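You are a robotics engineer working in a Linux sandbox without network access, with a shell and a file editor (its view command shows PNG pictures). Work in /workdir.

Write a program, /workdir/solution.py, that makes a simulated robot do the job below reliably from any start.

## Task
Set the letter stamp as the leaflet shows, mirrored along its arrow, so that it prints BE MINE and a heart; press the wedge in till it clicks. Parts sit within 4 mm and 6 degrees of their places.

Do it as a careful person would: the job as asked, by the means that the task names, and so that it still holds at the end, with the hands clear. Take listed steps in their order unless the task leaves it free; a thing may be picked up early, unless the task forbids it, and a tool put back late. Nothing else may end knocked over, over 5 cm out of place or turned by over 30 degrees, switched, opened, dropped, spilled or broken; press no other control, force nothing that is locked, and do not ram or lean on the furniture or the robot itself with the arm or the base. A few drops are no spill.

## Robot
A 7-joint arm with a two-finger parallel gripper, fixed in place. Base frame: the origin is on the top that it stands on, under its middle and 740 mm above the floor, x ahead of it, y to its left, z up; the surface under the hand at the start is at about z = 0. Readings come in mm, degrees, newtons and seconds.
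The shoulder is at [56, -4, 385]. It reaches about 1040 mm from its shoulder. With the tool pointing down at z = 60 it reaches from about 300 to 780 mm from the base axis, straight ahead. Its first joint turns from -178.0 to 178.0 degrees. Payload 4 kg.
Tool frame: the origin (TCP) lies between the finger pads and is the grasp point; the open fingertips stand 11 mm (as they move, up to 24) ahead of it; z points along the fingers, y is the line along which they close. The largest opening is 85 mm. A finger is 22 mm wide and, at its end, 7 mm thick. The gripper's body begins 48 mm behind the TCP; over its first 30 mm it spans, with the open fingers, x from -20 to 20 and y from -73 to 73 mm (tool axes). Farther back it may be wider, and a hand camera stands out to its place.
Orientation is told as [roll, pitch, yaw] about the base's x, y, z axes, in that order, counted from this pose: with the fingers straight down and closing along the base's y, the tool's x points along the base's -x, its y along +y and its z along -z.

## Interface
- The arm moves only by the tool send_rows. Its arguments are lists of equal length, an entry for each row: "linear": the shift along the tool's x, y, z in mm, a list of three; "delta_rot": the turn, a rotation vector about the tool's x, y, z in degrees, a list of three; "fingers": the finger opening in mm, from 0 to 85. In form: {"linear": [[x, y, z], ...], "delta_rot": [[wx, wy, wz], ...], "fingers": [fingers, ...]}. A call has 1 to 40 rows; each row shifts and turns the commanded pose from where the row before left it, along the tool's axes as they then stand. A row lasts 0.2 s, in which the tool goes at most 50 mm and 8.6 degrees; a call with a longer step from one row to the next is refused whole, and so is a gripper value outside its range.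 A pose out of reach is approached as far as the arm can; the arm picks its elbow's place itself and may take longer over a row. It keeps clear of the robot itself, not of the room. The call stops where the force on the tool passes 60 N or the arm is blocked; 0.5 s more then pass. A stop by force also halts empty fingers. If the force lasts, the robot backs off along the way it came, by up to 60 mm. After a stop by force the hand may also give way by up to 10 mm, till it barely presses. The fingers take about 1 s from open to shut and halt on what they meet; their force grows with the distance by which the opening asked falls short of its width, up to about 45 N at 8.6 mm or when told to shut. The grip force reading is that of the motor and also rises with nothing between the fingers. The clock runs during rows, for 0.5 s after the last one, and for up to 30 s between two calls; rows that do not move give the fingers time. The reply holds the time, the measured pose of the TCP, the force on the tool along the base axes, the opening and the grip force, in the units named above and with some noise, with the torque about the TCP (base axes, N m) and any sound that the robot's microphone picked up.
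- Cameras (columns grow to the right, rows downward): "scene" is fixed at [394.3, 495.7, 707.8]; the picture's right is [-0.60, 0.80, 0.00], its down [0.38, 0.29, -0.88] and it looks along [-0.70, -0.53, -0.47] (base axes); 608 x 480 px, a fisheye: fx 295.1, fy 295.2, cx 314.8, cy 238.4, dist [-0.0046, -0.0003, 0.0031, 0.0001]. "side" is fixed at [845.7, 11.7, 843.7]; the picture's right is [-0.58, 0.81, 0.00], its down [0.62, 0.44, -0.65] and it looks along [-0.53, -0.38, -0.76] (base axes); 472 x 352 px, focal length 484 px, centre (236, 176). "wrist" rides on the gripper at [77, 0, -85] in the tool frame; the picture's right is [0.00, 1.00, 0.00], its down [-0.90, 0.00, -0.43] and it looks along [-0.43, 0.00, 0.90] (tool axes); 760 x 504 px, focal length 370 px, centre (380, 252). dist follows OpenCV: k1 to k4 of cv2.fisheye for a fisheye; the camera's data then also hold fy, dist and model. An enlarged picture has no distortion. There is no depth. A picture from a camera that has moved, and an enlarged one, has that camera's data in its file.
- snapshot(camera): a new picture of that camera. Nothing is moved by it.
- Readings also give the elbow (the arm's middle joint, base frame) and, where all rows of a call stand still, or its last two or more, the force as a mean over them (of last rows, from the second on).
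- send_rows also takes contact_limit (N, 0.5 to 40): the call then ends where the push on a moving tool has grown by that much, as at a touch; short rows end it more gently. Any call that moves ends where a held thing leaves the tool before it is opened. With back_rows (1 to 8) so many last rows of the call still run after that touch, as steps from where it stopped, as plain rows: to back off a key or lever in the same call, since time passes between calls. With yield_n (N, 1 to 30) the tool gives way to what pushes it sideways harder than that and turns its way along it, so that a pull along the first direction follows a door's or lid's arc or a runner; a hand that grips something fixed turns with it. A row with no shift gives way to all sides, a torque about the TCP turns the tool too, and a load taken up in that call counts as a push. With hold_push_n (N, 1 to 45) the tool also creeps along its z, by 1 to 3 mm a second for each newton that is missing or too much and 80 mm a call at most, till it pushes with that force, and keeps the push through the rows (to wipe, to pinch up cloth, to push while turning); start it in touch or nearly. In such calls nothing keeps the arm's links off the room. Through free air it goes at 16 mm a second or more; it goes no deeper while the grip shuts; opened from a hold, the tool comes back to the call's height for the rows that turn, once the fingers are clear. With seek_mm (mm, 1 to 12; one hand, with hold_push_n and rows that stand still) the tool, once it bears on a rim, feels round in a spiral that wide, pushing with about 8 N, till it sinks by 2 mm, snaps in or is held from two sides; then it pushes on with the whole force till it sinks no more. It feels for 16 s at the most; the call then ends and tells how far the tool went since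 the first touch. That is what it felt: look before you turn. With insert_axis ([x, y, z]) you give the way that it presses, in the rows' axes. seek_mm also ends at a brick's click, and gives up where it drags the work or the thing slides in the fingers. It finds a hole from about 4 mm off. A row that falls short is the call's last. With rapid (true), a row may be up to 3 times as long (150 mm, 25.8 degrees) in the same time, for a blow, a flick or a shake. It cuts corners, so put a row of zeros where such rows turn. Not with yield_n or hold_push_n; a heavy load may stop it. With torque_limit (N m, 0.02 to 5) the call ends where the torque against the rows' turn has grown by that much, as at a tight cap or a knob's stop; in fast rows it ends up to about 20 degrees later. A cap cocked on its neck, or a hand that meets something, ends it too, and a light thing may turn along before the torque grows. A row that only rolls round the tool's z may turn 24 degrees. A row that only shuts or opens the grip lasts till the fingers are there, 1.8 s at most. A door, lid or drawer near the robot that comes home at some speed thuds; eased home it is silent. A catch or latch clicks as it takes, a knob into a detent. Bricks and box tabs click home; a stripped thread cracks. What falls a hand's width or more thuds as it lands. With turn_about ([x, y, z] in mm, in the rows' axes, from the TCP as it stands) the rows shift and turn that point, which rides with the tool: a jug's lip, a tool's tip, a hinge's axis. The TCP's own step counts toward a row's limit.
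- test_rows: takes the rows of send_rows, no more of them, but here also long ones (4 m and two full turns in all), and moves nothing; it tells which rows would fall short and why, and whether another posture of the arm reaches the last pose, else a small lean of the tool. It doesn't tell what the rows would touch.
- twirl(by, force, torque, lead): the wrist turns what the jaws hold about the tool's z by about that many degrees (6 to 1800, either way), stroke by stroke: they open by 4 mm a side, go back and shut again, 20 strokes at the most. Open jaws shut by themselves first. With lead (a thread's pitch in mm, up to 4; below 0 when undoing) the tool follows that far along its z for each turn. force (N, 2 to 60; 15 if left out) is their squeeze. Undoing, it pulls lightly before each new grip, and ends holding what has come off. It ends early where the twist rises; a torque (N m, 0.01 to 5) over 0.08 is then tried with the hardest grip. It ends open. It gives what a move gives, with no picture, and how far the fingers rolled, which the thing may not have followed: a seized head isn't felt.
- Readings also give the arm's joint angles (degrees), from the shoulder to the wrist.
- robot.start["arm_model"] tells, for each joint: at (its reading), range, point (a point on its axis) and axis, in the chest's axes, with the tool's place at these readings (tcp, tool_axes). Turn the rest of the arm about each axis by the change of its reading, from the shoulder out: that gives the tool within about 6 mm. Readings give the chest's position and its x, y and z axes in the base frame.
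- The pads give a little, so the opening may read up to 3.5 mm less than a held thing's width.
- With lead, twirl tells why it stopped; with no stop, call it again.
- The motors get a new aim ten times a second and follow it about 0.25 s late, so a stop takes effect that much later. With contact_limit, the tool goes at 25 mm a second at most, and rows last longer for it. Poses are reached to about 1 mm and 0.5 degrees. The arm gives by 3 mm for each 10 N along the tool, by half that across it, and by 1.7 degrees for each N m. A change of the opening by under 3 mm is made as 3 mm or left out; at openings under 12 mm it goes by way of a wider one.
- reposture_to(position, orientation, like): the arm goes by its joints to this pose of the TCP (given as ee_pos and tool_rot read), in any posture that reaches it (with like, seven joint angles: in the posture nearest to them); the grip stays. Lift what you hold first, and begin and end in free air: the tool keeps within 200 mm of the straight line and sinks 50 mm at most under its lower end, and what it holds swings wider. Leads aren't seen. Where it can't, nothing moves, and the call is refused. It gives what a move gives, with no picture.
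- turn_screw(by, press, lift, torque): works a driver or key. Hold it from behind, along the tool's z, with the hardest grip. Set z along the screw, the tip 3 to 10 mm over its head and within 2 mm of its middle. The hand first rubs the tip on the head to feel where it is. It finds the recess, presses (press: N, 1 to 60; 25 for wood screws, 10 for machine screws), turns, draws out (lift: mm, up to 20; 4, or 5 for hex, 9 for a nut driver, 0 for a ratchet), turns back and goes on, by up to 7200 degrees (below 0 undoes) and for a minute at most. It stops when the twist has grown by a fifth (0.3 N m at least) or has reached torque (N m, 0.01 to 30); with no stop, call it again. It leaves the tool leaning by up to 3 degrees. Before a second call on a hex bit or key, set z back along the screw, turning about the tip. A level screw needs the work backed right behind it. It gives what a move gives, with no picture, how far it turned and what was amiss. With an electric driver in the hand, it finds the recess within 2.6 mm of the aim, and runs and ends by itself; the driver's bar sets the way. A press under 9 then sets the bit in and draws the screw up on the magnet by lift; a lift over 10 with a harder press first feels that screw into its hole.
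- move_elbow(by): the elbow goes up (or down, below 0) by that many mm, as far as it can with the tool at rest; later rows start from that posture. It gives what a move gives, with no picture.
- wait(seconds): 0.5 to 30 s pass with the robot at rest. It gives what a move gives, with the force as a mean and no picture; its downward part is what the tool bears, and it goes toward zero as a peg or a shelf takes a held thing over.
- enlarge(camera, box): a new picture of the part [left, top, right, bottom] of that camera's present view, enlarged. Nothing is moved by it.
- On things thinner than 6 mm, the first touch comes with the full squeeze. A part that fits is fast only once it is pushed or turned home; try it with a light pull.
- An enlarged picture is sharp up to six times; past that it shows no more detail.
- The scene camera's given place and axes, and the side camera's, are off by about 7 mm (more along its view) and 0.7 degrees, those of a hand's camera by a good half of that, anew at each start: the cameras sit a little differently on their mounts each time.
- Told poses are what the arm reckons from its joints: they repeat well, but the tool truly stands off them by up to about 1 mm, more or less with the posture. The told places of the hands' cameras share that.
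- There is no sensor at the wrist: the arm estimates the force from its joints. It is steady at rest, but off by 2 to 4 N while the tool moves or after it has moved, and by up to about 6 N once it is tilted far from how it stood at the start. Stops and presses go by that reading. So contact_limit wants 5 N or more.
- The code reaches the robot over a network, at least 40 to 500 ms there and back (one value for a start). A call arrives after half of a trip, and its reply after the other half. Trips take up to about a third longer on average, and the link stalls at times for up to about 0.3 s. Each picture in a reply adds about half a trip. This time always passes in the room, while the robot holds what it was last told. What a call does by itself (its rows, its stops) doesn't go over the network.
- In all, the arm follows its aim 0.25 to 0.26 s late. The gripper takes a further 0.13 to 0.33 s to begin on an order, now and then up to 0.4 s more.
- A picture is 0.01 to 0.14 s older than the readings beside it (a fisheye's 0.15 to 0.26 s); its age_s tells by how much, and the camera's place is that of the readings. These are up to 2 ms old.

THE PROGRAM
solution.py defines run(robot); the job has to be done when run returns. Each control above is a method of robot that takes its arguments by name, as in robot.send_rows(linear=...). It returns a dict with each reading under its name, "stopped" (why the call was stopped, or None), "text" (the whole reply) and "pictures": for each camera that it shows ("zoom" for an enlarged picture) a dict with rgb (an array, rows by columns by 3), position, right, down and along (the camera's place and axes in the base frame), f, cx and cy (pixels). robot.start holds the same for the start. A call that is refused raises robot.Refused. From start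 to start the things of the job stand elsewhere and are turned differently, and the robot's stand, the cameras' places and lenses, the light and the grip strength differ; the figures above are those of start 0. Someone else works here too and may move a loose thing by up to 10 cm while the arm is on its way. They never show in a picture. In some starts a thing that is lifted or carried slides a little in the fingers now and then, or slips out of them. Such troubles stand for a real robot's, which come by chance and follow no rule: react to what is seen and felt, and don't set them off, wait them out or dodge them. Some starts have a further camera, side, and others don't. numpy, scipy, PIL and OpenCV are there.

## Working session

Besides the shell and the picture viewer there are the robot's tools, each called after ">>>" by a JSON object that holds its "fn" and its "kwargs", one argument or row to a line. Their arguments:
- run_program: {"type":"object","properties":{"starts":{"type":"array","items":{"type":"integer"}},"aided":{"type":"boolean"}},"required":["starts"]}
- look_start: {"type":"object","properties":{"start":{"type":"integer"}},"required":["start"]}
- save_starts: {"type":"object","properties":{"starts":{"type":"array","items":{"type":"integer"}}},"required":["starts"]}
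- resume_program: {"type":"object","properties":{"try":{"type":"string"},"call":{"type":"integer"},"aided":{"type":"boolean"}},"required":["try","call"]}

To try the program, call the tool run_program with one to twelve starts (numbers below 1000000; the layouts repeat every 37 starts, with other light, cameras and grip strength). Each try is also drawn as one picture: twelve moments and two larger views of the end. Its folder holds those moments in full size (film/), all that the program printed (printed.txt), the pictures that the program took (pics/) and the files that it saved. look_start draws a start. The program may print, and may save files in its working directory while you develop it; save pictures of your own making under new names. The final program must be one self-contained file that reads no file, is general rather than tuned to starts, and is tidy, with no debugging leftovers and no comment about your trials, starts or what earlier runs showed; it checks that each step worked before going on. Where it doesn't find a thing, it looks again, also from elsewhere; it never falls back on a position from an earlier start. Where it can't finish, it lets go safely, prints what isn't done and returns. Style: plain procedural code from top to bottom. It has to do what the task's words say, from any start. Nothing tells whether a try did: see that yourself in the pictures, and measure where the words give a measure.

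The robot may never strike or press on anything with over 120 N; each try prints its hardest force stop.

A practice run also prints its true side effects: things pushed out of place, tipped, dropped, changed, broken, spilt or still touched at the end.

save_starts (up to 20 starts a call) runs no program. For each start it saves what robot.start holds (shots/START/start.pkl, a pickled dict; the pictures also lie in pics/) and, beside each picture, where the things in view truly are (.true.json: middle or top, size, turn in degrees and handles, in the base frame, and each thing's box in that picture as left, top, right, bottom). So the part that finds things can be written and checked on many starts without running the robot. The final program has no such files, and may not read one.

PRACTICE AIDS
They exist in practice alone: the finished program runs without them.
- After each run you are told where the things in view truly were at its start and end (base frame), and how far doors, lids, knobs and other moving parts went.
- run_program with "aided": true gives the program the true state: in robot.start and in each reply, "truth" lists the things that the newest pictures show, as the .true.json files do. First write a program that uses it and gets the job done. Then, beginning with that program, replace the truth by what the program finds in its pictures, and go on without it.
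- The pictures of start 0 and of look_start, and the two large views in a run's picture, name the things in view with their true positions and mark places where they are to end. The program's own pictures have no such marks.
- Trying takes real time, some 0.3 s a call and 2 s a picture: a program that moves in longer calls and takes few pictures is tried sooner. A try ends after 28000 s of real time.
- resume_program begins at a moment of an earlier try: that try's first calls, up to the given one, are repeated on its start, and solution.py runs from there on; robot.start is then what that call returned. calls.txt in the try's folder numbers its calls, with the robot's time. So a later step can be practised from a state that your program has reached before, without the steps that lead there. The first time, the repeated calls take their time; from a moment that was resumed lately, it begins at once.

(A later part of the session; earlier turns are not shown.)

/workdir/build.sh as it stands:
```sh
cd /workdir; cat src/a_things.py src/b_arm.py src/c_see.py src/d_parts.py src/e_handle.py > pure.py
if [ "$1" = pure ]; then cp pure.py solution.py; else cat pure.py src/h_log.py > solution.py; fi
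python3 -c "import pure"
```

```bash
cd /workdir && cat src/e_handle.py; cat dev/sum.py dev/resume.py dev/why.py
```

```text
# ------------------------------------------------------------------------------ planning the grips

APPROACH = 48
CARRY_HEIGHT = 52
ASKEW = sorted(itertools.product((0, -10, 10, -22, 22), (0, -9, 9, -18, 18)), key=norm)


def twins(kind):
    """The turns that leave a part looking the same."""
    turns = [turn()]
    if kind in ("I", "spacer", "wedge"):
        turns.append(turn(z=180))
    if kind == "spacer":
        turns += [turn(x=180), turn(y=180)]
    return turns


def turns_to_go(kind, pose):
    """How many quarter turns a part is from standing face up."""
    upward = abs(pose[2, 2]) if kind == "spacer" else pose[2, 2]
    return 0 if upward > 0.7 else 1 if upward > -0.7 else 2


def place_of(job, index):
    """Where a part belongs, with the row pushed up against the holder's start."""
    width, _, height = SIZES[ORDER[index]]
    free = CHANNEL_X - sum(SIZES[kind][0] for kind in ORDER[:index])
    x = (free - CHANNEL_X) / 2 if ORDER[index] == "wedge" else free - width / 2
    return job["holder"] @ shift(x, 0, CHANNEL_FLOOR + height / 2)


def offset_from(place, part):
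    """The part's pose as seen from a place, by the twin that suits it best."""
    return min((inv(place) @ part["pose"] @ twin for twin in twins(part["kind"])),
               key=lambda offset: apart(np.eye(4), offset)[1])


def row_of(job):
    """The parts that sit in their places, from the first one on."""
    row = []
    for index, kind in enumerate(ORDER):
        for part in job["parts"]:
            offset = offset_from(place_of(job, index), part)
            low = offset[2, 3] < (9 if kind == "wedge" else 1.5)
            if (part["kind"] == kind and low and norm(offset[:2, 3]) < 3.6
                    and apart(np.eye(4), offset)[1] < 5):
                row.append(part)
                break
        else:
            break
    return row


def lifted(kind, pose):
    """The shift that raises a part to the height at which it is carried."""
    return shift(z=max(15, rested(kind, pose, CARRY_HEIGHT)[2, 3] - pose[2, 3]))


def span_of(kind, grip):
    """How wide a part is along the line between the fingers."""
    return np.abs(grip[:3, 1]) @ SIZES[kind]


def opening_for(job, part, pose, grip, width, least=1.2):
    """The opening with which the hand can come to a grip on a part at this pose, or None."""
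    tool = pose @ grip
    way = [tool @ shift(z=-back) for back in (0, 12, 30, APPROACH)]
    way.append(lifted(part["kind"], pose) @ tool)
    if not reachable(job, way):
        return None
    room = room_boxes(job, part)
    span = span_of(part["kind"], grip)
    if clearance(way, hand_boxes(span + 6, width - 2), room) <= least:
        return None
    for opening in (span + 16, span + 10):
        if clearance(way, hand_boxes(opening, width - 2), room) > least:
            return opening
    return span + 6


def setting_plan(job, part, pose):
    """A grip from which the part can go straight into the holder, or None.

    The fingertips end above the rails, and the pads keep back from the part that is set before.
    """
    kind = part["kind"]
    length, width, height = SIZES[kind]
    tip = HOLDER_TOP + 2 - CHANNEL_FLOOR - height / 2
    middle = shift(min(0, length / 2 - PAD - 1), 0, tip + tip_of(width - 1))
    options = []
    for twin, spin in itertools.product(twins(kind), (0, 180)):
        held = middle @ turn(z=spin) @ DOWN
        if (pose @ twin)[2, 2] < 0.7 or not reachable(job, [place_of(job, ORDER.index(kind)) @ held]):
            continue
        opening = opening_for(job, part, pose, twin @ held, width)
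        if opening:
            roll = abs(joints_for(job, pose @ twin @ held)[6])
            options.append((roll / 30 - opening, {"grip": twin @ held, "in_hand": inv(held),
                                                  "width": width, "opening": opening}))
    return min(options, key=lambda option: option[0])[1] if options else None


def loose_grips(job, kind, pose, skew, cant):
    """Grips across each level axis of a part, with the way it may be put down; best first.

    The line between the fingers is off that axis by the skew, and off the level by the cant.
    """
    axes, top = np.eye(3), np.abs(pose[2, :3]).argmax()
    up = axes[top] * np.sign(pose[2, top])
    options = []
    for axis, sign, tilt in itertools.product({0, 1, 2} - {top}, (1, -1), range(-60, 61, 15)):
        closing, width = axes[axis] * sign, SIZES[kind][axis]
        along = -carry(turn(*closing * tilt), up)
        hand = frame(np.column_stack([np.cross(closing, along), closing, along]))
        hand = turn(*up * skew) @ turn(*np.cross(closing, up) * cant) @ hand
        hand = shift(*-up * width / 2 * np.radians(abs(cant))) @ hand
        for roll in (0, 90, -90):
            if abs(tilt - roll) > 60:
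                continue
            new_up = carry(turn(*closing * roll), up)
            rest = frame(np.array([np.cross(closing, new_up), closing, new_up]))
            for depth, side in itertools.product((6, 3, 0, -3, -6), (0, -2, 2, -5, 5, -8, 8)):
                if SIZES[kind][top] / 2 + depth < 3:
                    continue
                grip = hand @ shift(side, 0, depth - tip_of(width - 1))
                cost = (10 * turns_to_go(kind, rest) - 0.2 * depth + (side / 5) ** 2 + 2 * (depth < -3)
                        + (tilt / 45) ** 2 + ((tilt - roll) / 45) ** 2 + 0.4 * (axis != 1))
                options.append((cost + whim(job), grip, width, rest))
    return [option[1:] for option in sorted(options, key=lambda option: option[0])]


def usable_grips(job, part, pose, most, skew=0, cant=0):
    """Those loose grips that work here and leave the part within so many turns of face up."""
    kind, floor = part["kind"], [box(np.eye(4), (-500, 500), (-500, 500), (-50, 0))]
    for grip, width, rest in loose_grips(job, kind, pose, skew, cant):
        if turns_to_go(kind, rest) > most or not reachable(job, [pose @ grip]):
            continue
        rest = rested(kind, rest, 0)
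        opening = opening_for(job, part, pose, grip, width, 1.4)
        if opening and clearance([rest @ grip], hand_boxes(width + 10, width - 2), floor) > 1.4:
            yield {"grip": grip, "in_hand": inv(grip), "width": width, "opening": opening,
                   "rest": rest}


def free_spots(job, part, near):
    """Places on the board with room all round and in easy reach, the handiest first."""
    others = tall_boxes(job) + holder_boxes(job["holder"], 90 * job["lost"]) + screens_for(job, part)
    others += [box(shift(*point), *[(-15, 15)] * 3) for point in job["blocked"]]
    options = []
    for x, y in itertools.product(range(-270, 271, 18), range(-95, 96, 19)):
        spot = carry(job["board"], (x, y, BOARD_TOP))
        room = clearance([shift(*spot)], [box(np.eye(4), (-20, 20), (-20, 20), (0, 30))], others)
        reach = norm(spot[:2] - job["shoulder"][:2])
        if room > 12:
            options.append((norm(spot - near) + 0.5 * norm(spot - job["holder"][:3, 3]) - 12 * room
                            + 2 * max(0, abs(reach - 500) - 60) + 20 * whim(job), spot))
    return [spot for _, spot in sorted(options, key=lambda option: option[0])]


def staging_plan(job, part):
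    """A grip and a place to put the part down such that it is then nearer to being set, or None."""
    kind = part["kind"]
    spots = free_spots(job, part, part["pose"][:3, 3])
    plans = (plan for skew, cant in ASKEW
             for plan in itertools.islice(usable_grips(job, part, part["pose"], 2, skew, cant), 12))
    for plan in plans:
        now = yaw_of(part["pose"] @ plan["grip"] @ turn(z=90) @ DOWN)
        then = yaw_of(plan["rest"] @ plan["grip"] @ turn(z=90) @ DOWN)
        turns = turns_to_go(kind, plan["rest"])
        for spot, spin in itertools.product(spots[:24:3], sorted(range(-160, 181, 20), key=abs)):
            stage = shift(*spot) @ turn(z=now - then + spin) @ plan["rest"]
            opening = opening_for(job, part, stage, plan["grip"], plan["width"], 1.3)
            if not opening or opening < plan["width"] + 10:
                continue
            if joints_for(job, stage @ plan["grip"])[5] < 22:
                continue
            if (next(usable_grips(job, part, stage, turns - 1), None) if turns
                    else setting_plan(job, part, stage)):
                return dict(plan, stage=stage)
    return None


# -------------------------------------------------------------------------------------- handling

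def lower(job, goal, limit=8):
    """Goes on to a pose gently, till it is there or meets something; returns how far it is off.

    The force reading is rough, so a touch counts only when a second go gets no farther.
    """
    left = np.inf
    for _ in range(4):
        stopped = send(job, [job["aim"] @ inv(job["tool"]) @ goal], step=4, contact_limit=limit)
        before, left = left, apart(job["tool"], goal)[0]
        if not stopped or left < 2 or left > before - 1.5:
            break
    return left


def pick_up(job, part, plan):
    """Takes the part by the planned grip and lifts it, unless a last look shows something new."""
    kind = part["kind"]
    travel(job, part["pose"] @ plan["grip"] @ shift(z=-APPROACH))
    set_fingers(job, plan["opening"])
    if not refit(job, part, [close_up(job, part["pose"][:3, 3], 30)]):
        doubt(job, part)
        raise Setback(f"the {kind} is no longer where it was")
    if take_stock(job, [snapshot(job)], near=part["pose"][:3, 3]):
        return False
    tool = part["pose"] @ plan["grip"]
    glide(job, [tool @ shift(z=8 - APPROACH)])
    trim(job, tool @ shift(z=8 - APPROACH))
    doubt(job, part)
    job["way_out"] = tool @ shift(z=-APPROACH)
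    if lower(job, tool) > 3:
        raise Setback(f"the fingers met something on their way to the {kind}")
    trim(job, tool)
    set_fingers(job, max(0, plan["width"] - 12))
    if not plan["width"] - 5 < job["reply"]["opening"] < span_of(kind, plan["grip"]) + 3:
        raise Setback(f"the fingers did not get hold of the {kind}")
    job["held"], job["way_out"] = dict(part, in_hand=plan["in_hand"], width=plan["width"]), None
    job["doubts"].pop()
    glide(job, [lifted(kind, part["pose"]) @ job["aim"]], step=15)
    return True


def look_in_hand(job):
    """Measures how the held part sits in the fingers; tells whether it could be made out."""
    part, to_hand = job["held"], inv(job["tool"])
    view = close_up(job, carry(job["tool"], part["in_hand"][:3, 3]), 30)
    view = dict(view, eye=to_hand @ view["eye"],
                hand=[(to_hand @ pose, half) for pose, half in view["hand"][:-1]])
    square = shift(y=-part["in_hand"][1, 3]) @ squared(part["in_hand"], np.array([0, 1, 0]))
    down = -to_hand[:3, 2]
    askew = apart(square, part["in_hand"])[1]
    freedom = (*(0.6 + askew / 10 + 2.5 * np.abs(down)), 0.3 + askew / 2, 10, 0.3 + askew / 2)
    slides = sorted(itertools.product((0, 3, 6, 10), (0, -10, 10, -20, 20, -35, 35)),
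                    key=lambda slide: slide[0] + 0.3 * abs(slide[1]))
    best = (None, 0)
    for (drop, pitch), pose in itertools.product(slides, [square, part["in_hand"]][:1 + (askew > 2)]):
        guess = nudged(pose, np.r_[drop * down, 0, pitch, 0])
        fit = align(MODELS[part["kind"]]["edges"], [view], guess, (2.5, 1.5, 1, 0.7, 0.5), freedom)
        best = max(best, fit, key=lambda entry: entry[1])
        if best[1] > 0.65:
            break
    if best[1] > 0.45:
        part["in_hand"] = best[0]
    return best[1] > 0.45


def let_go(job):
    """Opens the fingers a little and draws them back."""
    job["held"], job["way_out"] = None, job["tool"] @ shift(z=-APPROACH)
    set_fingers(job, round(job["reply"]["opening"]) + 10)
    glide(job, [job["aim"] @ shift(z=-12)], step=6, rest=0)
    glide(job, [job["way_out"]], step=20)
    job["way_out"] = None


def put_down(job, stage):
    """Puts the held part down at a pose on the board, and looks at how it lies."""
    part, count = job["held"], len(job["parts"])
    kind, tool, lift = part["kind"], stage @ inv(part["in_hand"]), lifted(part["kind"], stage)
    travel(job, lift @ tool)
    if look_in_hand(job):
        if opening_for(job, part, stage, inv(part["in_hand"]), part["width"], 0.5):
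            tool = stage @ inv(part["in_hand"])
        tool = rested(kind, tool @ part["in_hand"], BOARD_TOP) @ inv(part["in_hand"])
        glide(job, [lift @ tool])
    trim(job, lift @ tool)
    if lower(job, shift(z=-0.6) @ tool) > 10:
        job["blocked"].append(stage[:3, 3])
        glide(job, [lift @ tool], step=15)
        raise Setback(f"something lies where the {kind} was to be put down")
    job["doubts"].append(stage[:3, 3])
    let_go(job)
    set_fingers(job, 85)
    examine(job, np.append(stage[:2, 3], 18), [kind] if part["sure"] else list(SIZES))
    if len(job["parts"]) > count:
        job["doubts"].pop()


def put_aside(job):
    """Puts the held part down on a free spot, flat if it can be, or else as it hangs."""
    part = job["held"]
    pose = job["tool"] @ part["in_hand"]
    hanging = frame(pose[:3, :3])
    for rest, spot, spin in itertools.product((squared(hanging, UP), hanging),
                                              free_spots(job, None, pose[:3, 3])[:30], (0, 60, -60)):
        stage = rested(part["kind"], shift(*spot) @ turn(z=spin) @ rest, BOARD_TOP)
        if opening_for(job, part, stage, inv(part["in_hand"]), part["width"], 0.1):
            put_down(job, stage)
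            return
    raise Setback("there is no free spot on the board")


def track_holder(job):
    """Corrects the holder's pose by a view from where the hand stands."""
    view = dict(snapshot(job), screens=screens_for(job))
    pose, found = align(HOLDER_EDGES, [view], job["holder"], (3, 2, 1.5, 1, 0.8),
                        (1, 1, 0.01, 0.01, 0.01, 1))
    if found < 0.7:
        job["lost"] = True
        raise Setback("the holder is no longer where it was")
    for part in row_of(job):
        part["pose"] = pose @ inv(job["holder"]) @ part["pose"]
    job["holder"] = pose


def next_place(job):
    """Where the next part goes, as the row before it lies."""
    row = row_of(job)
    place = place_of(job, len(row))
    slack = min(0, offset_from(place_of(job, len(row) - 1), row[-1])[0, 3]) if row else 0
    return place @ shift(slack / 2 if ORDER[len(row)] == "wedge" else slack)


def press(job):
    """Pushes down harder and harder, till a click is heard."""
    for force in (12, 20, 28, 36, 44):
        if not job["clicked"]:
            send(job, [], rest=8, hold_push_n=force)


def insert(job):
    """Lowers the held part into the holder, and slides it up to the row or presses it home."""
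    part = job["held"]
    kind, height = part["kind"], CARRY_HEIGHT - CHANNEL_FLOOR
    gap = {"heart": 1.3, "wedge": 0}.get(kind, 2.5)
    travel(job, next_place(job) @ shift(-gap, 0, height) @ inv(part["in_hand"]))
    job["clicked"] = False
    for x, y in ((0, 0), (-0.8, 0.7), (-0.8, -0.7), (0.8, 0)):
        track_holder(job)
        if not look_in_hand(job):
            raise Setback(f"the {kind} is not to be made out in the fingers")
        place = next_place(job)
        tool = place @ shift(x - gap, y) @ inv(part["in_hand"])
        if tool[2, 2] > -0.96 or clearance([tool], hand_boxes(part["width"] + 2), room_boxes(job)) < -1:
            raise Setback(f"the {kind} has slid in the fingers")
        glide(job, [shift(z=height - 10) @ tool])
        trim(job, shift(z=height - 10) @ tool)
        if lower(job, tool) < (9 if kind == "wedge" else 2.5):
            break
        glide(job, [shift(z=height) @ tool], step=15)
    else:
        job["doubts"].append(place[:3, 3])
        raise Setback(f"the {kind} does not go into the holder")
    if kind == "wedge":
        press(job)
    else:
        send(job, [shift(*place[:3, 0] * (gap + 1.5)) @ job["aim"]], step=1, contact_limit=6)
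    job["doubts"].append(place[:3, 3])
    let_go(job)
    part = {"kind": kind, "pose": place, "sure": True}
    job["parts"].append(part)
    if not seated(job, part):
        forget(job, part)
        raise Setback(f"the {kind} does not sit in its place")
    job["doubts"].pop()


def seated(job, part):
    """Tells whether a part is still in the holder, and notes it if it is the wrong way round."""
    point, views = part["pose"][:3, 3], []
    for _ in range(3):
        eye = (job["tool"] @ CAMERA)[:3, 3]
        if views or norm(eye - point) > 220 or not in_view(job, job["tool"], point[None])[0]:
            set_fingers(job, 85)
            face(job, point, 180, views, slant=15)
        views.append(close_up(job, point, 30))
        right, wrong = (fit_level(job, part, views[-1:], part["pose"] @ turn(z=spin)) for spin in (0, 180))
        pose, found = wrong if wrong[1] > right[1] + 0.07 else right
        if found > 0.5:
            part["pose"] = pose
            return True
    return False


def press_wedge(job):
    """Presses on the top of the wedge with the shut fingers, keeping them off the heart."""
    top = shift(*row_of(job)[-1]["pose"][:2, 3], CHANNEL_FLOOR + SIZES["wedge"][2] + tip_of(0))
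    tools = [top @ frame(job["holder"][:3, :3]) @ shift(4 - PAD) @ turn(z=spin) @ DOWN
             for spin in (0, 180)]
    tool = min(tools, key=lambda pose: not reachable(job, [pose]))
    set_fingers(job, 0)
    travel(job, shift(z=30) @ tool)
    trim(job, shift(z=30) @ tool)
    lower(job, tool)
    press(job)
    glide(job, [shift(z=APPROACH) @ tool], step=15)
    set_fingers(job, 85)
    if not job["clicked"]:
        raise Setback("the wedge did not click")


# --------------------------------------------------------------------------------------- the job

def loose_parts(job):
    row = row_of(job)
    return [part for part in job["parts"] if not any(part is other for other in row)]


def check_row(job):
    """Looks at each part of the row; tells whether all of them sit in their places."""
    row = row_of(job)
    for part in row:
        if not seated(job, part):
            doubt(job, part)
    return len(row_of(job)) == len(row)


def next_part(job):
    """The loose part that has to be moved next, or None if it has not been seen.

    A stray part in or on the holder comes first, then the one that the row needs, and
    failing that one whose letter could not be read.
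    """
    kind, loose = ORDER[len(row_of(job))], loose_parts(job)
    strays = [part for part in loose if ground_under(job, part["pose"][:3, 3]) == CHANNEL_FLOOR]
    if strays:
        return min(strays, key=lambda part: carry(inv(job["holder"]), part["pose"][:3, 3]) @ (1, 0, -9))
    found = [part for part in loose if part["kind"] == kind or kind in GLYPHS and not part["sure"]]
    return min(found, default=None, key=lambda part: (part["kind"] != kind, not part["sure"],
                                                      turns_to_go(kind, part["pose"]) + whim(job)))


def make_room(job, part):
    """The neighbour of a part that can be moved out of its way, with the plan for that."""
    for other in loose_parts(job):
        if other is not part and other["kind"] in ORDER and apart(other["pose"], part["pose"])[0] < 90:
            job["blocked"].append(part["pose"][:3, 3])
            plan = staging_plan(job, other)
            if plan:
                return other, plan
    doubt(job, part)
    raise Setback(f"there is no way to take hold of the {part['kind']}")


def set_next_part(job):
    """Brings the next part of the row one move nearer to its place."""
    kind, part = ORDER[len(row_of(job))], next_part(job)
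    if part is None:
        job["examined"] = []
        set_fingers(job, 85)
        take_stock(job, overview(job))
        if next_part(job) is None:
            raise Setback(f"the {kind} is not to be found")
        return
    ready = part["kind"] == kind and part["sure"] and job["setbacks"] % 3 != 2
    plan = ready and setting_plan(job, part, part["pose"]) or staging_plan(job, part)
    if not plan:
        part, plan = make_room(job, part)
    if not pick_up(job, part, plan):
        return
    if "stage" in plan:
        put_down(job, plan["stage"])
    else:
        insert(job)
        job["setbacks"] = 0


def free_hand(job):
    """Draws the hand back from where a step has left it."""
    if job["way_out"] is not None:
        way_out, job["way_out"] = job["way_out"], None
        set_fingers(job, min(85, max(job["fingers"], round(job["reply"]["opening"]) + 8)))
        send(job, [way_out], step=10)
    if job["aim"][2, 3] < 75:
        send(job, [shift(z=75 - job["aim"][2, 3]) @ job["aim"]], step=15)


def start_afresh(job):
    """Finds everything anew; the parts of the row are looked for where they were in the holder."""
    if job["parts"]:
        job["kept"] = [dict(part, pose=inv(job["holder"]) @ part["pose"]) for part in row_of(job)]
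    job.update(parts=[], examined=[], doubts=[], blocked=[])
    views = find_bearings(job)
    job["parts"] = [dict(part, pose=job["holder"] @ part["pose"]) for part in job["kept"]]
    job["lost"] = False
    take_stock(job, views)


def take_step(job):
    """Does what is due next; tells whether the job is done."""
    free_hand(job)
    mend_posture(job)
    placed = 0 if job["lost"] else len(row_of(job))
    if job["held"]:
        put_aside(job)
    elif job["lost"]:
        start_afresh(job)
    elif job["doubts"]:
        look_round(job, job["doubts"].pop())
    elif placed < len(ORDER) - 1:
        job["checked"] = False
        set_next_part(job)
    elif not job["checked"]:
        job["checked"] = check_row(job)
    elif placed < len(ORDER):
        set_next_part(job)
    elif not job["clicked"]:
        press_wedge(job)
    else:
        return check_row(job)
    return False


def withdraw(job):
    """Lets go of what may still be held, low over what is under it, and lifts the hand clear."""
    free_hand(job)
    if job["held"]:
        lower(job, shift(z=-job["aim"][2, 3]) @ job["aim"])
        let_go(job)
    send(job, [shift(z=max(0, 160 - job["aim"][2, 3])) @ job["aim"]])


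def start_job(robot):
    start = robot.start
    arm = np.array(start["arm_model"]["point"]) @ start["chest axes"] + start["chest position"]
    job = {"robot": robot, "shoulder": np.array([*arm[0, :2], arm[1, 2]]), "fingers": 85,
           "mount": np.eye(4), "balance": np.zeros(3, np.float32), "random": np.random.default_rng(),
           "parts": [], "kept": [], "held": None, "way_out": None, "setbacks": 0,
           "lost": True, "stuck": False, "checked": False, "clicked": False}
    take_reading(job, start)
    job["aim"] = job["tool"]
    return job


def run(robot):
    job, done = start_job(robot), False
    for _ in range(150):
        try:
            done = take_step(job)
        except (Setback, robot.Refused) as setback:
            print("Setback:", setback)
            job["setbacks"] += 1
        if done or job["setbacks"] > 12:
            break
    try:
        withdraw(job)
    except (Setback, robot.Refused) as setback:
        print("Setback:", setback)
    if done:
        print("The stamp is set, and its wedge has clicked home.")
    else:
        placed = 0 if job["lost"] else len(row_of(job))
        print("Not done: setting", ", ".join(ORDER[placed:] + ["and pressing the wedge home."]))
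import sys,glob,re,pickle
for d in sorted(glob.glob('runs/%s_*'%sys.argv[1])):
    L=open(d+'/log.txt').read().split('\n')
    print('==',d[5:],'picks',sum('> pick_up' in l for l in L),'stages',sum('> put_down' in l for l in L),'exam',sum('> examine' in l for l in L))
    for l in L:
        show=any(k in l for k in ('PRINT Set','REPOSTURE','SHORT','press_wedge','PRINT Not','Error'))
        if 'TEXT' in l and "['heard: snap']" not in l: show=True
        if 'POSTURE' in l and abs(float(l.split('[')[1].split()[2].strip('.]')))>65: show=True
        m=re.search(r'in hand (\w+) \[(.*?)\] \[(.*?)\] (\S+)',l)
        if m:
            a,b=[max(abs(float(x)) for x in m.group(i).split()) for i in (2,3)]
            if m.group(1)=='False' or a>2 or b>5 or float(m.group(4))<.6: show=True
        m=re.search(r' lower (\S+)',l)
        if m and float(m.group(1))>2.5: show=True
        if show: print(l[:150])
import sys,pickle,base64,os
run,call=sys.argv[1],int(sys.argv[2]);o=pickle.load(open('runs/'+run+'/out.pkl','rb'))
if call in o.get('states',{}): st=o['states'][call]
else: st=[v for v in o['views'] if v['call']==call][0]['state']; print('view state',list(o.get('states',{})))
job=pickle.loads(st)
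if len(sys.argv)>3: exec(sys.argv[3])
print([p['kind'] for p in job['parts']])
os.system('sh build.sh');open('solution.py','a').write('\nRESUME=%r\n'%base64.b64encode(pickle.dumps(job)))
import sys,time,pickle;sys.path.insert(0,'.')
from pure import *
np.set_printoptions(precision=1,suppress=True,linewidth=200)
o=pickle.load(open(sys.argv[1]+'/out.pkl','rb'))
job=pickle.loads(o['states'][int(sys.argv[2])]);job['reply']=o['views'][-1]['reply'];K=sys.argv[3]
part=[p for p in job['parts'] if p['kind']==K][0];pose=part['pose']
print(inv(job['leaflet'])@pose,carry(inv(job['board']),pose[:3,3]),job['leaflet'][:3,3],yaw_of(job['leaflet']),sep='\n')
room=room_boxes(job,part);seen=set();R=[]
for a in ASKEW:
  for grip,width,rest in loose_grips(job,K,pose,*a):
    t=pose@grip
    if not reachable(job,[t]): continue
    hb=hand_boxes(span_of(K,grip)+6,width-2)
    c=clearance([t],hb,room)
    R.append((c,a,width,t,hb))
R.sort(key=lambda r:-r[0]);n=0
for c,a,width,t,hb in R:
    if (a,width) in seen: continue
    seen.add((a,width));n+=1
    C=np.array([[clearance([t],[h],[b]) for b in room] for h in hb]);i=np.unravel_index(C.argmin(),C.shape)
    print('%.1f'%c,a,width,t[:3,2],joints_for(job,t).round(),'hand',i[0],'room',i[1])
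    if n>6:break
```

>>> {"fn": "run_program", "kwargs": {
  "starts": [22,20,23],
  "aided": true
}}

```text
start 22: the program ran to its end; ended at 1074 s after 606 calls; force stops 0; side effects: none; picture: runs/020_start22/film.png
truly, at the start (base frame, mm): letter b block middle [357.0, 121.0, 20.0], turned -42.0 degrees; letter e block middle [298.0, -4.0, 20.0], turned -23.0 degrees; dark spacer block middle [267.0, -197.0, 18.0], turned 46.0 degrees; letter m block middle [460.0, -98.0, 20.0], turned -157.0 degrees; letter i block middle [571.0, 327.0, 20.0], turned -1.0 degrees; letter n block middle [688.0, 210.0, 20.0], turned 170.0 degrees; letter e block middle [537.0, 52.0, 20.0], turned -97.0 degrees; heart block middle [337.0, -277.0, 12.0], turned 138.0 degrees; yellow wedge middle [372.0, 202.0, 6.0], turned 137.0 degrees; stamp holder middle [422.0, 33.0, 17.0], turned -135.0 degrees; green project board middle [423.0, 34.0, 4.0], turned -135.0 degrees; letter o block middle [610.0, 80.0, 20.0], turned -145.0 degrees
truly, at the end (base frame, mm): letter b block middle [366.0, -24.0, 26.0], turned -135.0 degrees; letter e block middle [449.0, 59.0, 26.0], turned -135.0 degrees; dark spacer block middle [391.0, 1.0, 24.0], turned -135.0 degrees; letter m block middle [407.0, 17.0, 26.0], turned -135.0 degrees; letter i block middle [421.0, 33.0, 26.0], turned 45.0 degrees; letter n block middle [434.0, 45.0, 26.0], turned -135.0 degrees; letter e block middle [379.0, -10.0, 26.0], turned -135.0 degrees; heart block middle [465.0, 76.0, 26.0], turned -135.0 degrees; yellow wedge middle [480.0, 91.0, 25.0], turned -135.0 degrees; stamp holder middle [421.0, 32.0, 17.0], turned -135.0 degrees; green project board middle [423.0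, 34.0, 4.0], turned -135.0 degrees; letter o block middle [610.0, 80.0, 20.0], turned -145.0 degrees; letter stamp leaflet middle [641.0, -112.0, 133.0], turned -136.0 degrees; letter l block middle [182.0, -72.0, 20.0], turned -123.0 degrees
Setback: the fingers did not get hold of the B
The stamp is set, and its wedge has clicked home.
row 9 cpu 36

start 20: the program ran to its end; ended at 781 s after 561 calls; force stops 0; side effects: none; picture: runs/020_start20/film.png
truly, at the start (base frame, mm): letter b block middle [631.0, 377.0, 12.0], turned -131.0 degrees; letter e block middle [429.0, 250.0, 17.0], turned 51.0 degrees; dark spacer block middle [359.0, 85.0, 18.0], turned -70.0 degrees; letter m block middle [395.0, -173.0, 20.0], turned 49.0 degrees; letter i block middle [693.0, 240.0, 20.0], turned 25.0 degrees; letter n block middle [670.0, 185.0, 20.0], turned 58.0 degrees; letter e block middle [590.0, 96.0, 20.0], turned 134.0 degrees; heart block middle [177.0, -71.0, 20.0], turned -97.0 degrees; yellow wedge middle [723.0, 196.0, 14.0], turned 69.0 degrees; stamp holder middle [457.0, 68.0, 17.0], turned -135.0 degrees; green project board middle [458.0, 69.0, 4.0], turned -135.0 degrees; letter o block middle [646.0, 115.0, 20.0], turned -145.0 degrees
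truly, at the end (base frame, mm): letter b block middle [401.0, 12.0, 26.0], turned -135.0 degrees; letter e block middle [484.0, 95.0, 26.0], turned -135.0 degrees; dark spacer block middle [426.0, 37.0, 24.0], turned 45.0 degrees; letter m block middle [442.0, 53.0, 26.0], turned -135.0 degrees; letter i block middle [457.0, 68.0, 26.0], turned 45.0 degrees; letter n block middle [469.0, 80.0, 26.0], turned -135.0 degrees; letter e block middle [415.0, 26.0, 26.0], turned -135.0 degrees; heart block middle [500.0, 112.0, 26.0], turned -135.0 degrees; yellow wedge middle [516.0, 127.0, 25.0], turned 45.0 degrees; stamp holder middle [457.0, 68.0, 17.0], turned -135.0 degrees; green project board middle [458.0, 69.0, 4.0], turned -135.0 degrees; letter o block middle [646.0, 115.0, 20.0], turned -145.0 degrees; letter l block middle [218.0, -37.0, 20.0], turned -123.0 degrees; letter stamp leaflet middle [627.0, -138.0, 133.0], turned -137.0 degrees
The stamp is set, and its wedge has clicked home.
row 9 cpu 34

start 23: the program ran to its end; ended at 1241 s after 715 calls; force stops 0; side effects: none; picture: runs/020_start23/film.png
truly, at the start (base frame, mm): letter b block middle [242.0, 756.0, 16.0], turned 168.0 degrees; letter e block middle [278.0, 188.0, 20.0], turned 87.0 degrees; dark spacer block middle [345.0, 181.0, 18.0], turned -28.0 degrees; letter m block middle [450.0, 360.0, 20.0], turned 101.0 degrees; letter i block middle [170.0, 481.0, 6.0], turned 164.0 degrees; letter n block middle [224.0, 684.0, 20.0], turned 154.0 degrees; letter e block middle [434.0, 484.0, 20.0], turned 22.0 degrees; heart block middle [197.0, 271.0, 20.0], turned 45.0 degrees; yellow wedge middle [165.0, 667.0, 6.0], turned 110.0 degrees; letter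 l block middle [230.0, 178.0, 20.0], turned -78.0 degrees; letter stamp leaflet middle [588.0, 387.0, 133.0], turned -90.0 degrees; stamp holder middle [325.0, 421.0, 17.0], turned -90.0 degrees; green project board middle [325.0, 423.0, 4.0], turned -90.0 degrees
truly, at the end (base frame, mm): letter b block middle [325.0, 342.0, 26.0], turned -90.0 degrees; letter e block middle [325.0, 459.0, 26.0], turned -90.0 degrees; dark spacer block middle [325.0, 377.0, 24.0], turned 90.0 degrees; letter m block middle [325.0, 400.0, 26.0], turned -90.0 degrees; letter i block middle [325.0, 421.0, 26.0], turned -90.0 degrees; letter n block middle [325.0, 438.0, 26.0], turned -90.0 degrees; letter e block middle [325.0, 361.0, 26.0], turned -90.0 degrees; heart block middle [325.0, 482.0, 26.0], turned -90.0 degrees; yellow wedge middle [325.0, 504.0, 25.0], turned 90.0 degrees; stamp holder middle [325.0, 421.0, 17.0], turned -90.0 degrees; green project board middle [325.0, 423.0, 4.0], turned -90.0 degrees; letter o block middle [425.0, 588.0, 20.0], turned -100.0 degrees; letter stamp leaflet middle [588.0, 387.0, 133.0], turned -90.0 degrees; letter l block middle [230.0, 178.0, 20.0], turned -78.0 degrees
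The stamp is set, and its wedge has clicked home.
row 9 cpu 42
```

```bash
cd /workdir && python3 dev/sum.py 020; grep -n -B22 -A12 "did not get hold" runs/020_start22/log.txt | cut -c1-190; grep -h TEXT runs/020_*/log.txt
```

```text
== 020_start20 picks 11 stages 2 exam 14
 699.6 #495   in hand True [-0.4 -0.   0.1] [-0.  -2.9  0.1] 0.00 19.8
== 020_start22 picks 13 stages 2 exam 15
 342.6 #178  PRINT Setback: the fingers did not get hold of the B
 961.8 #537   lower 2.6 [-0.2, -4.7, 4.7] None
== 020_start23 picks 15 stages 5 exam 19
1057.5 #606   in hand True [ 0.2 -0.2  0.2] [ 0.   0.5 -0.1] 0.18 21.6
18- 140.7 #79    recognise [M@[ 65.3 119.6  20.6] y-22.2 t0.8 f0.79 c1984 m2.32 | M@[ 65.3 119.6  20.5] y157.7 t0.9 f0.61 c1656 m1.89]
19- 140.7 #79   > examine  [279.3 159.7  15. ]
20- 171.3 #94    recognise [heart@[279.5 158.6  12.5] y-87.3 t0.7 f0.75 c1585 m2.27 | heart@[280.2 159.4  12.8] y-177.4 t1.6 f0.37 c1278 m1.59 | heart@[279.3 158.1  12.4] y8.3 t1.7 f0.32 c12
21- 171.3 #94   > examine  [273.3  53.7  15. ]
22- 184.3 #102    recognise [spacer@[272.2  52.4  18.7] y-178.4 t0.8 f0.79 c362 m2.19 | spacer@[272.2  52.4  18.7] y1.6 t179.2 f0.79 c363 m2.19 | spacer@[272.2  52.4  18.7] y-178.4 t179.1 f0
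23- 184.3 #102   > examine  [115.3 -60.3  15. ]
24- 211.6 #114    recognise [E@[113.2 -62.7  20. ] y112.1 t1.1 f0.83 c1152 m2.38 | E@[113.1 -62.7  20. ] y-68.0 t1.3 f0.65 c1024 m2.03 | L@[112.7 -61.9  20. ] y112.1 t1.6 f0.62 c902 m1.84]
25- 211.6 #114   > examine  [ -16.7 -108.3   15. ]
26- 222.1 #120    recognise [B@[ -16.7 -108.4   19.9] y93.3 t0.4 f0.80 c1481 m2.31 | B@[ -16.7 -108.4   19.8] y-86.6 t0.5 f0.58 c1267 m1.87 | E@[ -16.6 -107.    20. ] y93.4 t0.9 f0.54 c1205 
27- 222.1 #120   > examine  [ -86.7 -150.3   15. ]
28- 232.2 #126    recognise [wedge@[ -85.  -155.3    6.9] y-87.6 t79.9 f0.84 c415 m2.30 | wedge@[ -85.  -155.3    6.9] y92.3 t80.0 f0.83 c415 m2.29 | wedge@[ -84.5 -154.2    6.7] y-81.2 t88.
29- 232.2 #126   > examine  [241.3 -96.3  15. ]
30- 260.3 #138    recognise [L@[243.2 -95.5  20.2] y12.0 t0.5 f0.81 c1018 m2.31 | I@[245.4 -95.   20.1] y11.9 t1.8 f0.61 c806 m1.80 | I@[245.5 -94.9  20.5] y-167.7 t1.9 f0.60 c803 m1.79]
31- 260.3 #138   > examine  [-314.7 -102.3   15. ]
32- 290.7 #151    recognise [I@[-313.6 -103.    20.2] y-45.8 t1.2 f0.85 c815 m2.38 | I@[-313.6 -103.    20.2] y134.2 t1.2 f0.85 c815 m2.38 | L@[-314.3 -102.2   19.3] y134.4 t15.2 f0.38 c566 
33- 290.7 #151   > examine  [-312.7   63.7   15. ]
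34- 314.4 #163    recognise [N@[-313.7   63.3   19.9] y-54.9 t0.9 f0.79 c1429 m2.29 | N@[-313.7   63.3   19.7] y125.0 t0.8 f0.67 c1374 m2.11]
35- 314.4 #163  LOOP
36- 314.4 #163  > pick_up  B@[ -16.7 -108.4   20. ] y93.3 t0.0 plan w30 o46 stage False
37- 325.9 #169   fit_level B [ -16.8 -108.2   20. ] y93.2 t0.0 0.85
38- 325.9 #170   strange_spots []
39- 336.1 #174   lower 1.0 [0.6, -1.6, 1.1] None
40: 342.6 #178   ! pick_up the fingers did not get hold of the B
41: 342.6 #178  PRINT Setback: the fingers did not get hold of the B
42- 342.6 #178  LOOP
43- 348.0 #181  > look_round  [ -16.8 -108.2   20. ]
44- 355.6 #186   strange_spots [[-46.7 -68.3  15. ]]
45- 355.6 #186   > examine  [-46.7 -68.3  15. ]
46- 365.4 #192    recognise [B@[-48.3 -68.3  20.3] y107.0 t0.8 f0.85 c1439 m2.45 | B@[-48.4 -68.3  20.1] y-73.0 t1.0 f0.62 c1265 m2.03 | E@[-48.7 -67.   20.2] y106.9 t1.0 f0.62 c1189 m1.95]
47- 365.4 #192  LOOP
48- 365.4 #192  > pick_up  B@[-48.3 -68.3  20. ] y107.0 t0.0 plan w30 o46 stage False
49- 374.4 #197   fit_level B [-48.4 -68.7  20. ] y106.9 t0.0 0.83
50- 374.4 #198   strange_spots []
51- 384.5 #202   lower 1.0 [1.4, -0.9, 1.2] None
52- 392.9 #207  > insert 
53- 402.8 #213   track_holder 0.93
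 754.5 #536   TEXT ['heard: snap'] snap
1034.5 #579   TEXT ['heard: snap'] snap
1206.4 #690   TEXT ['heard: snap'] snap
```

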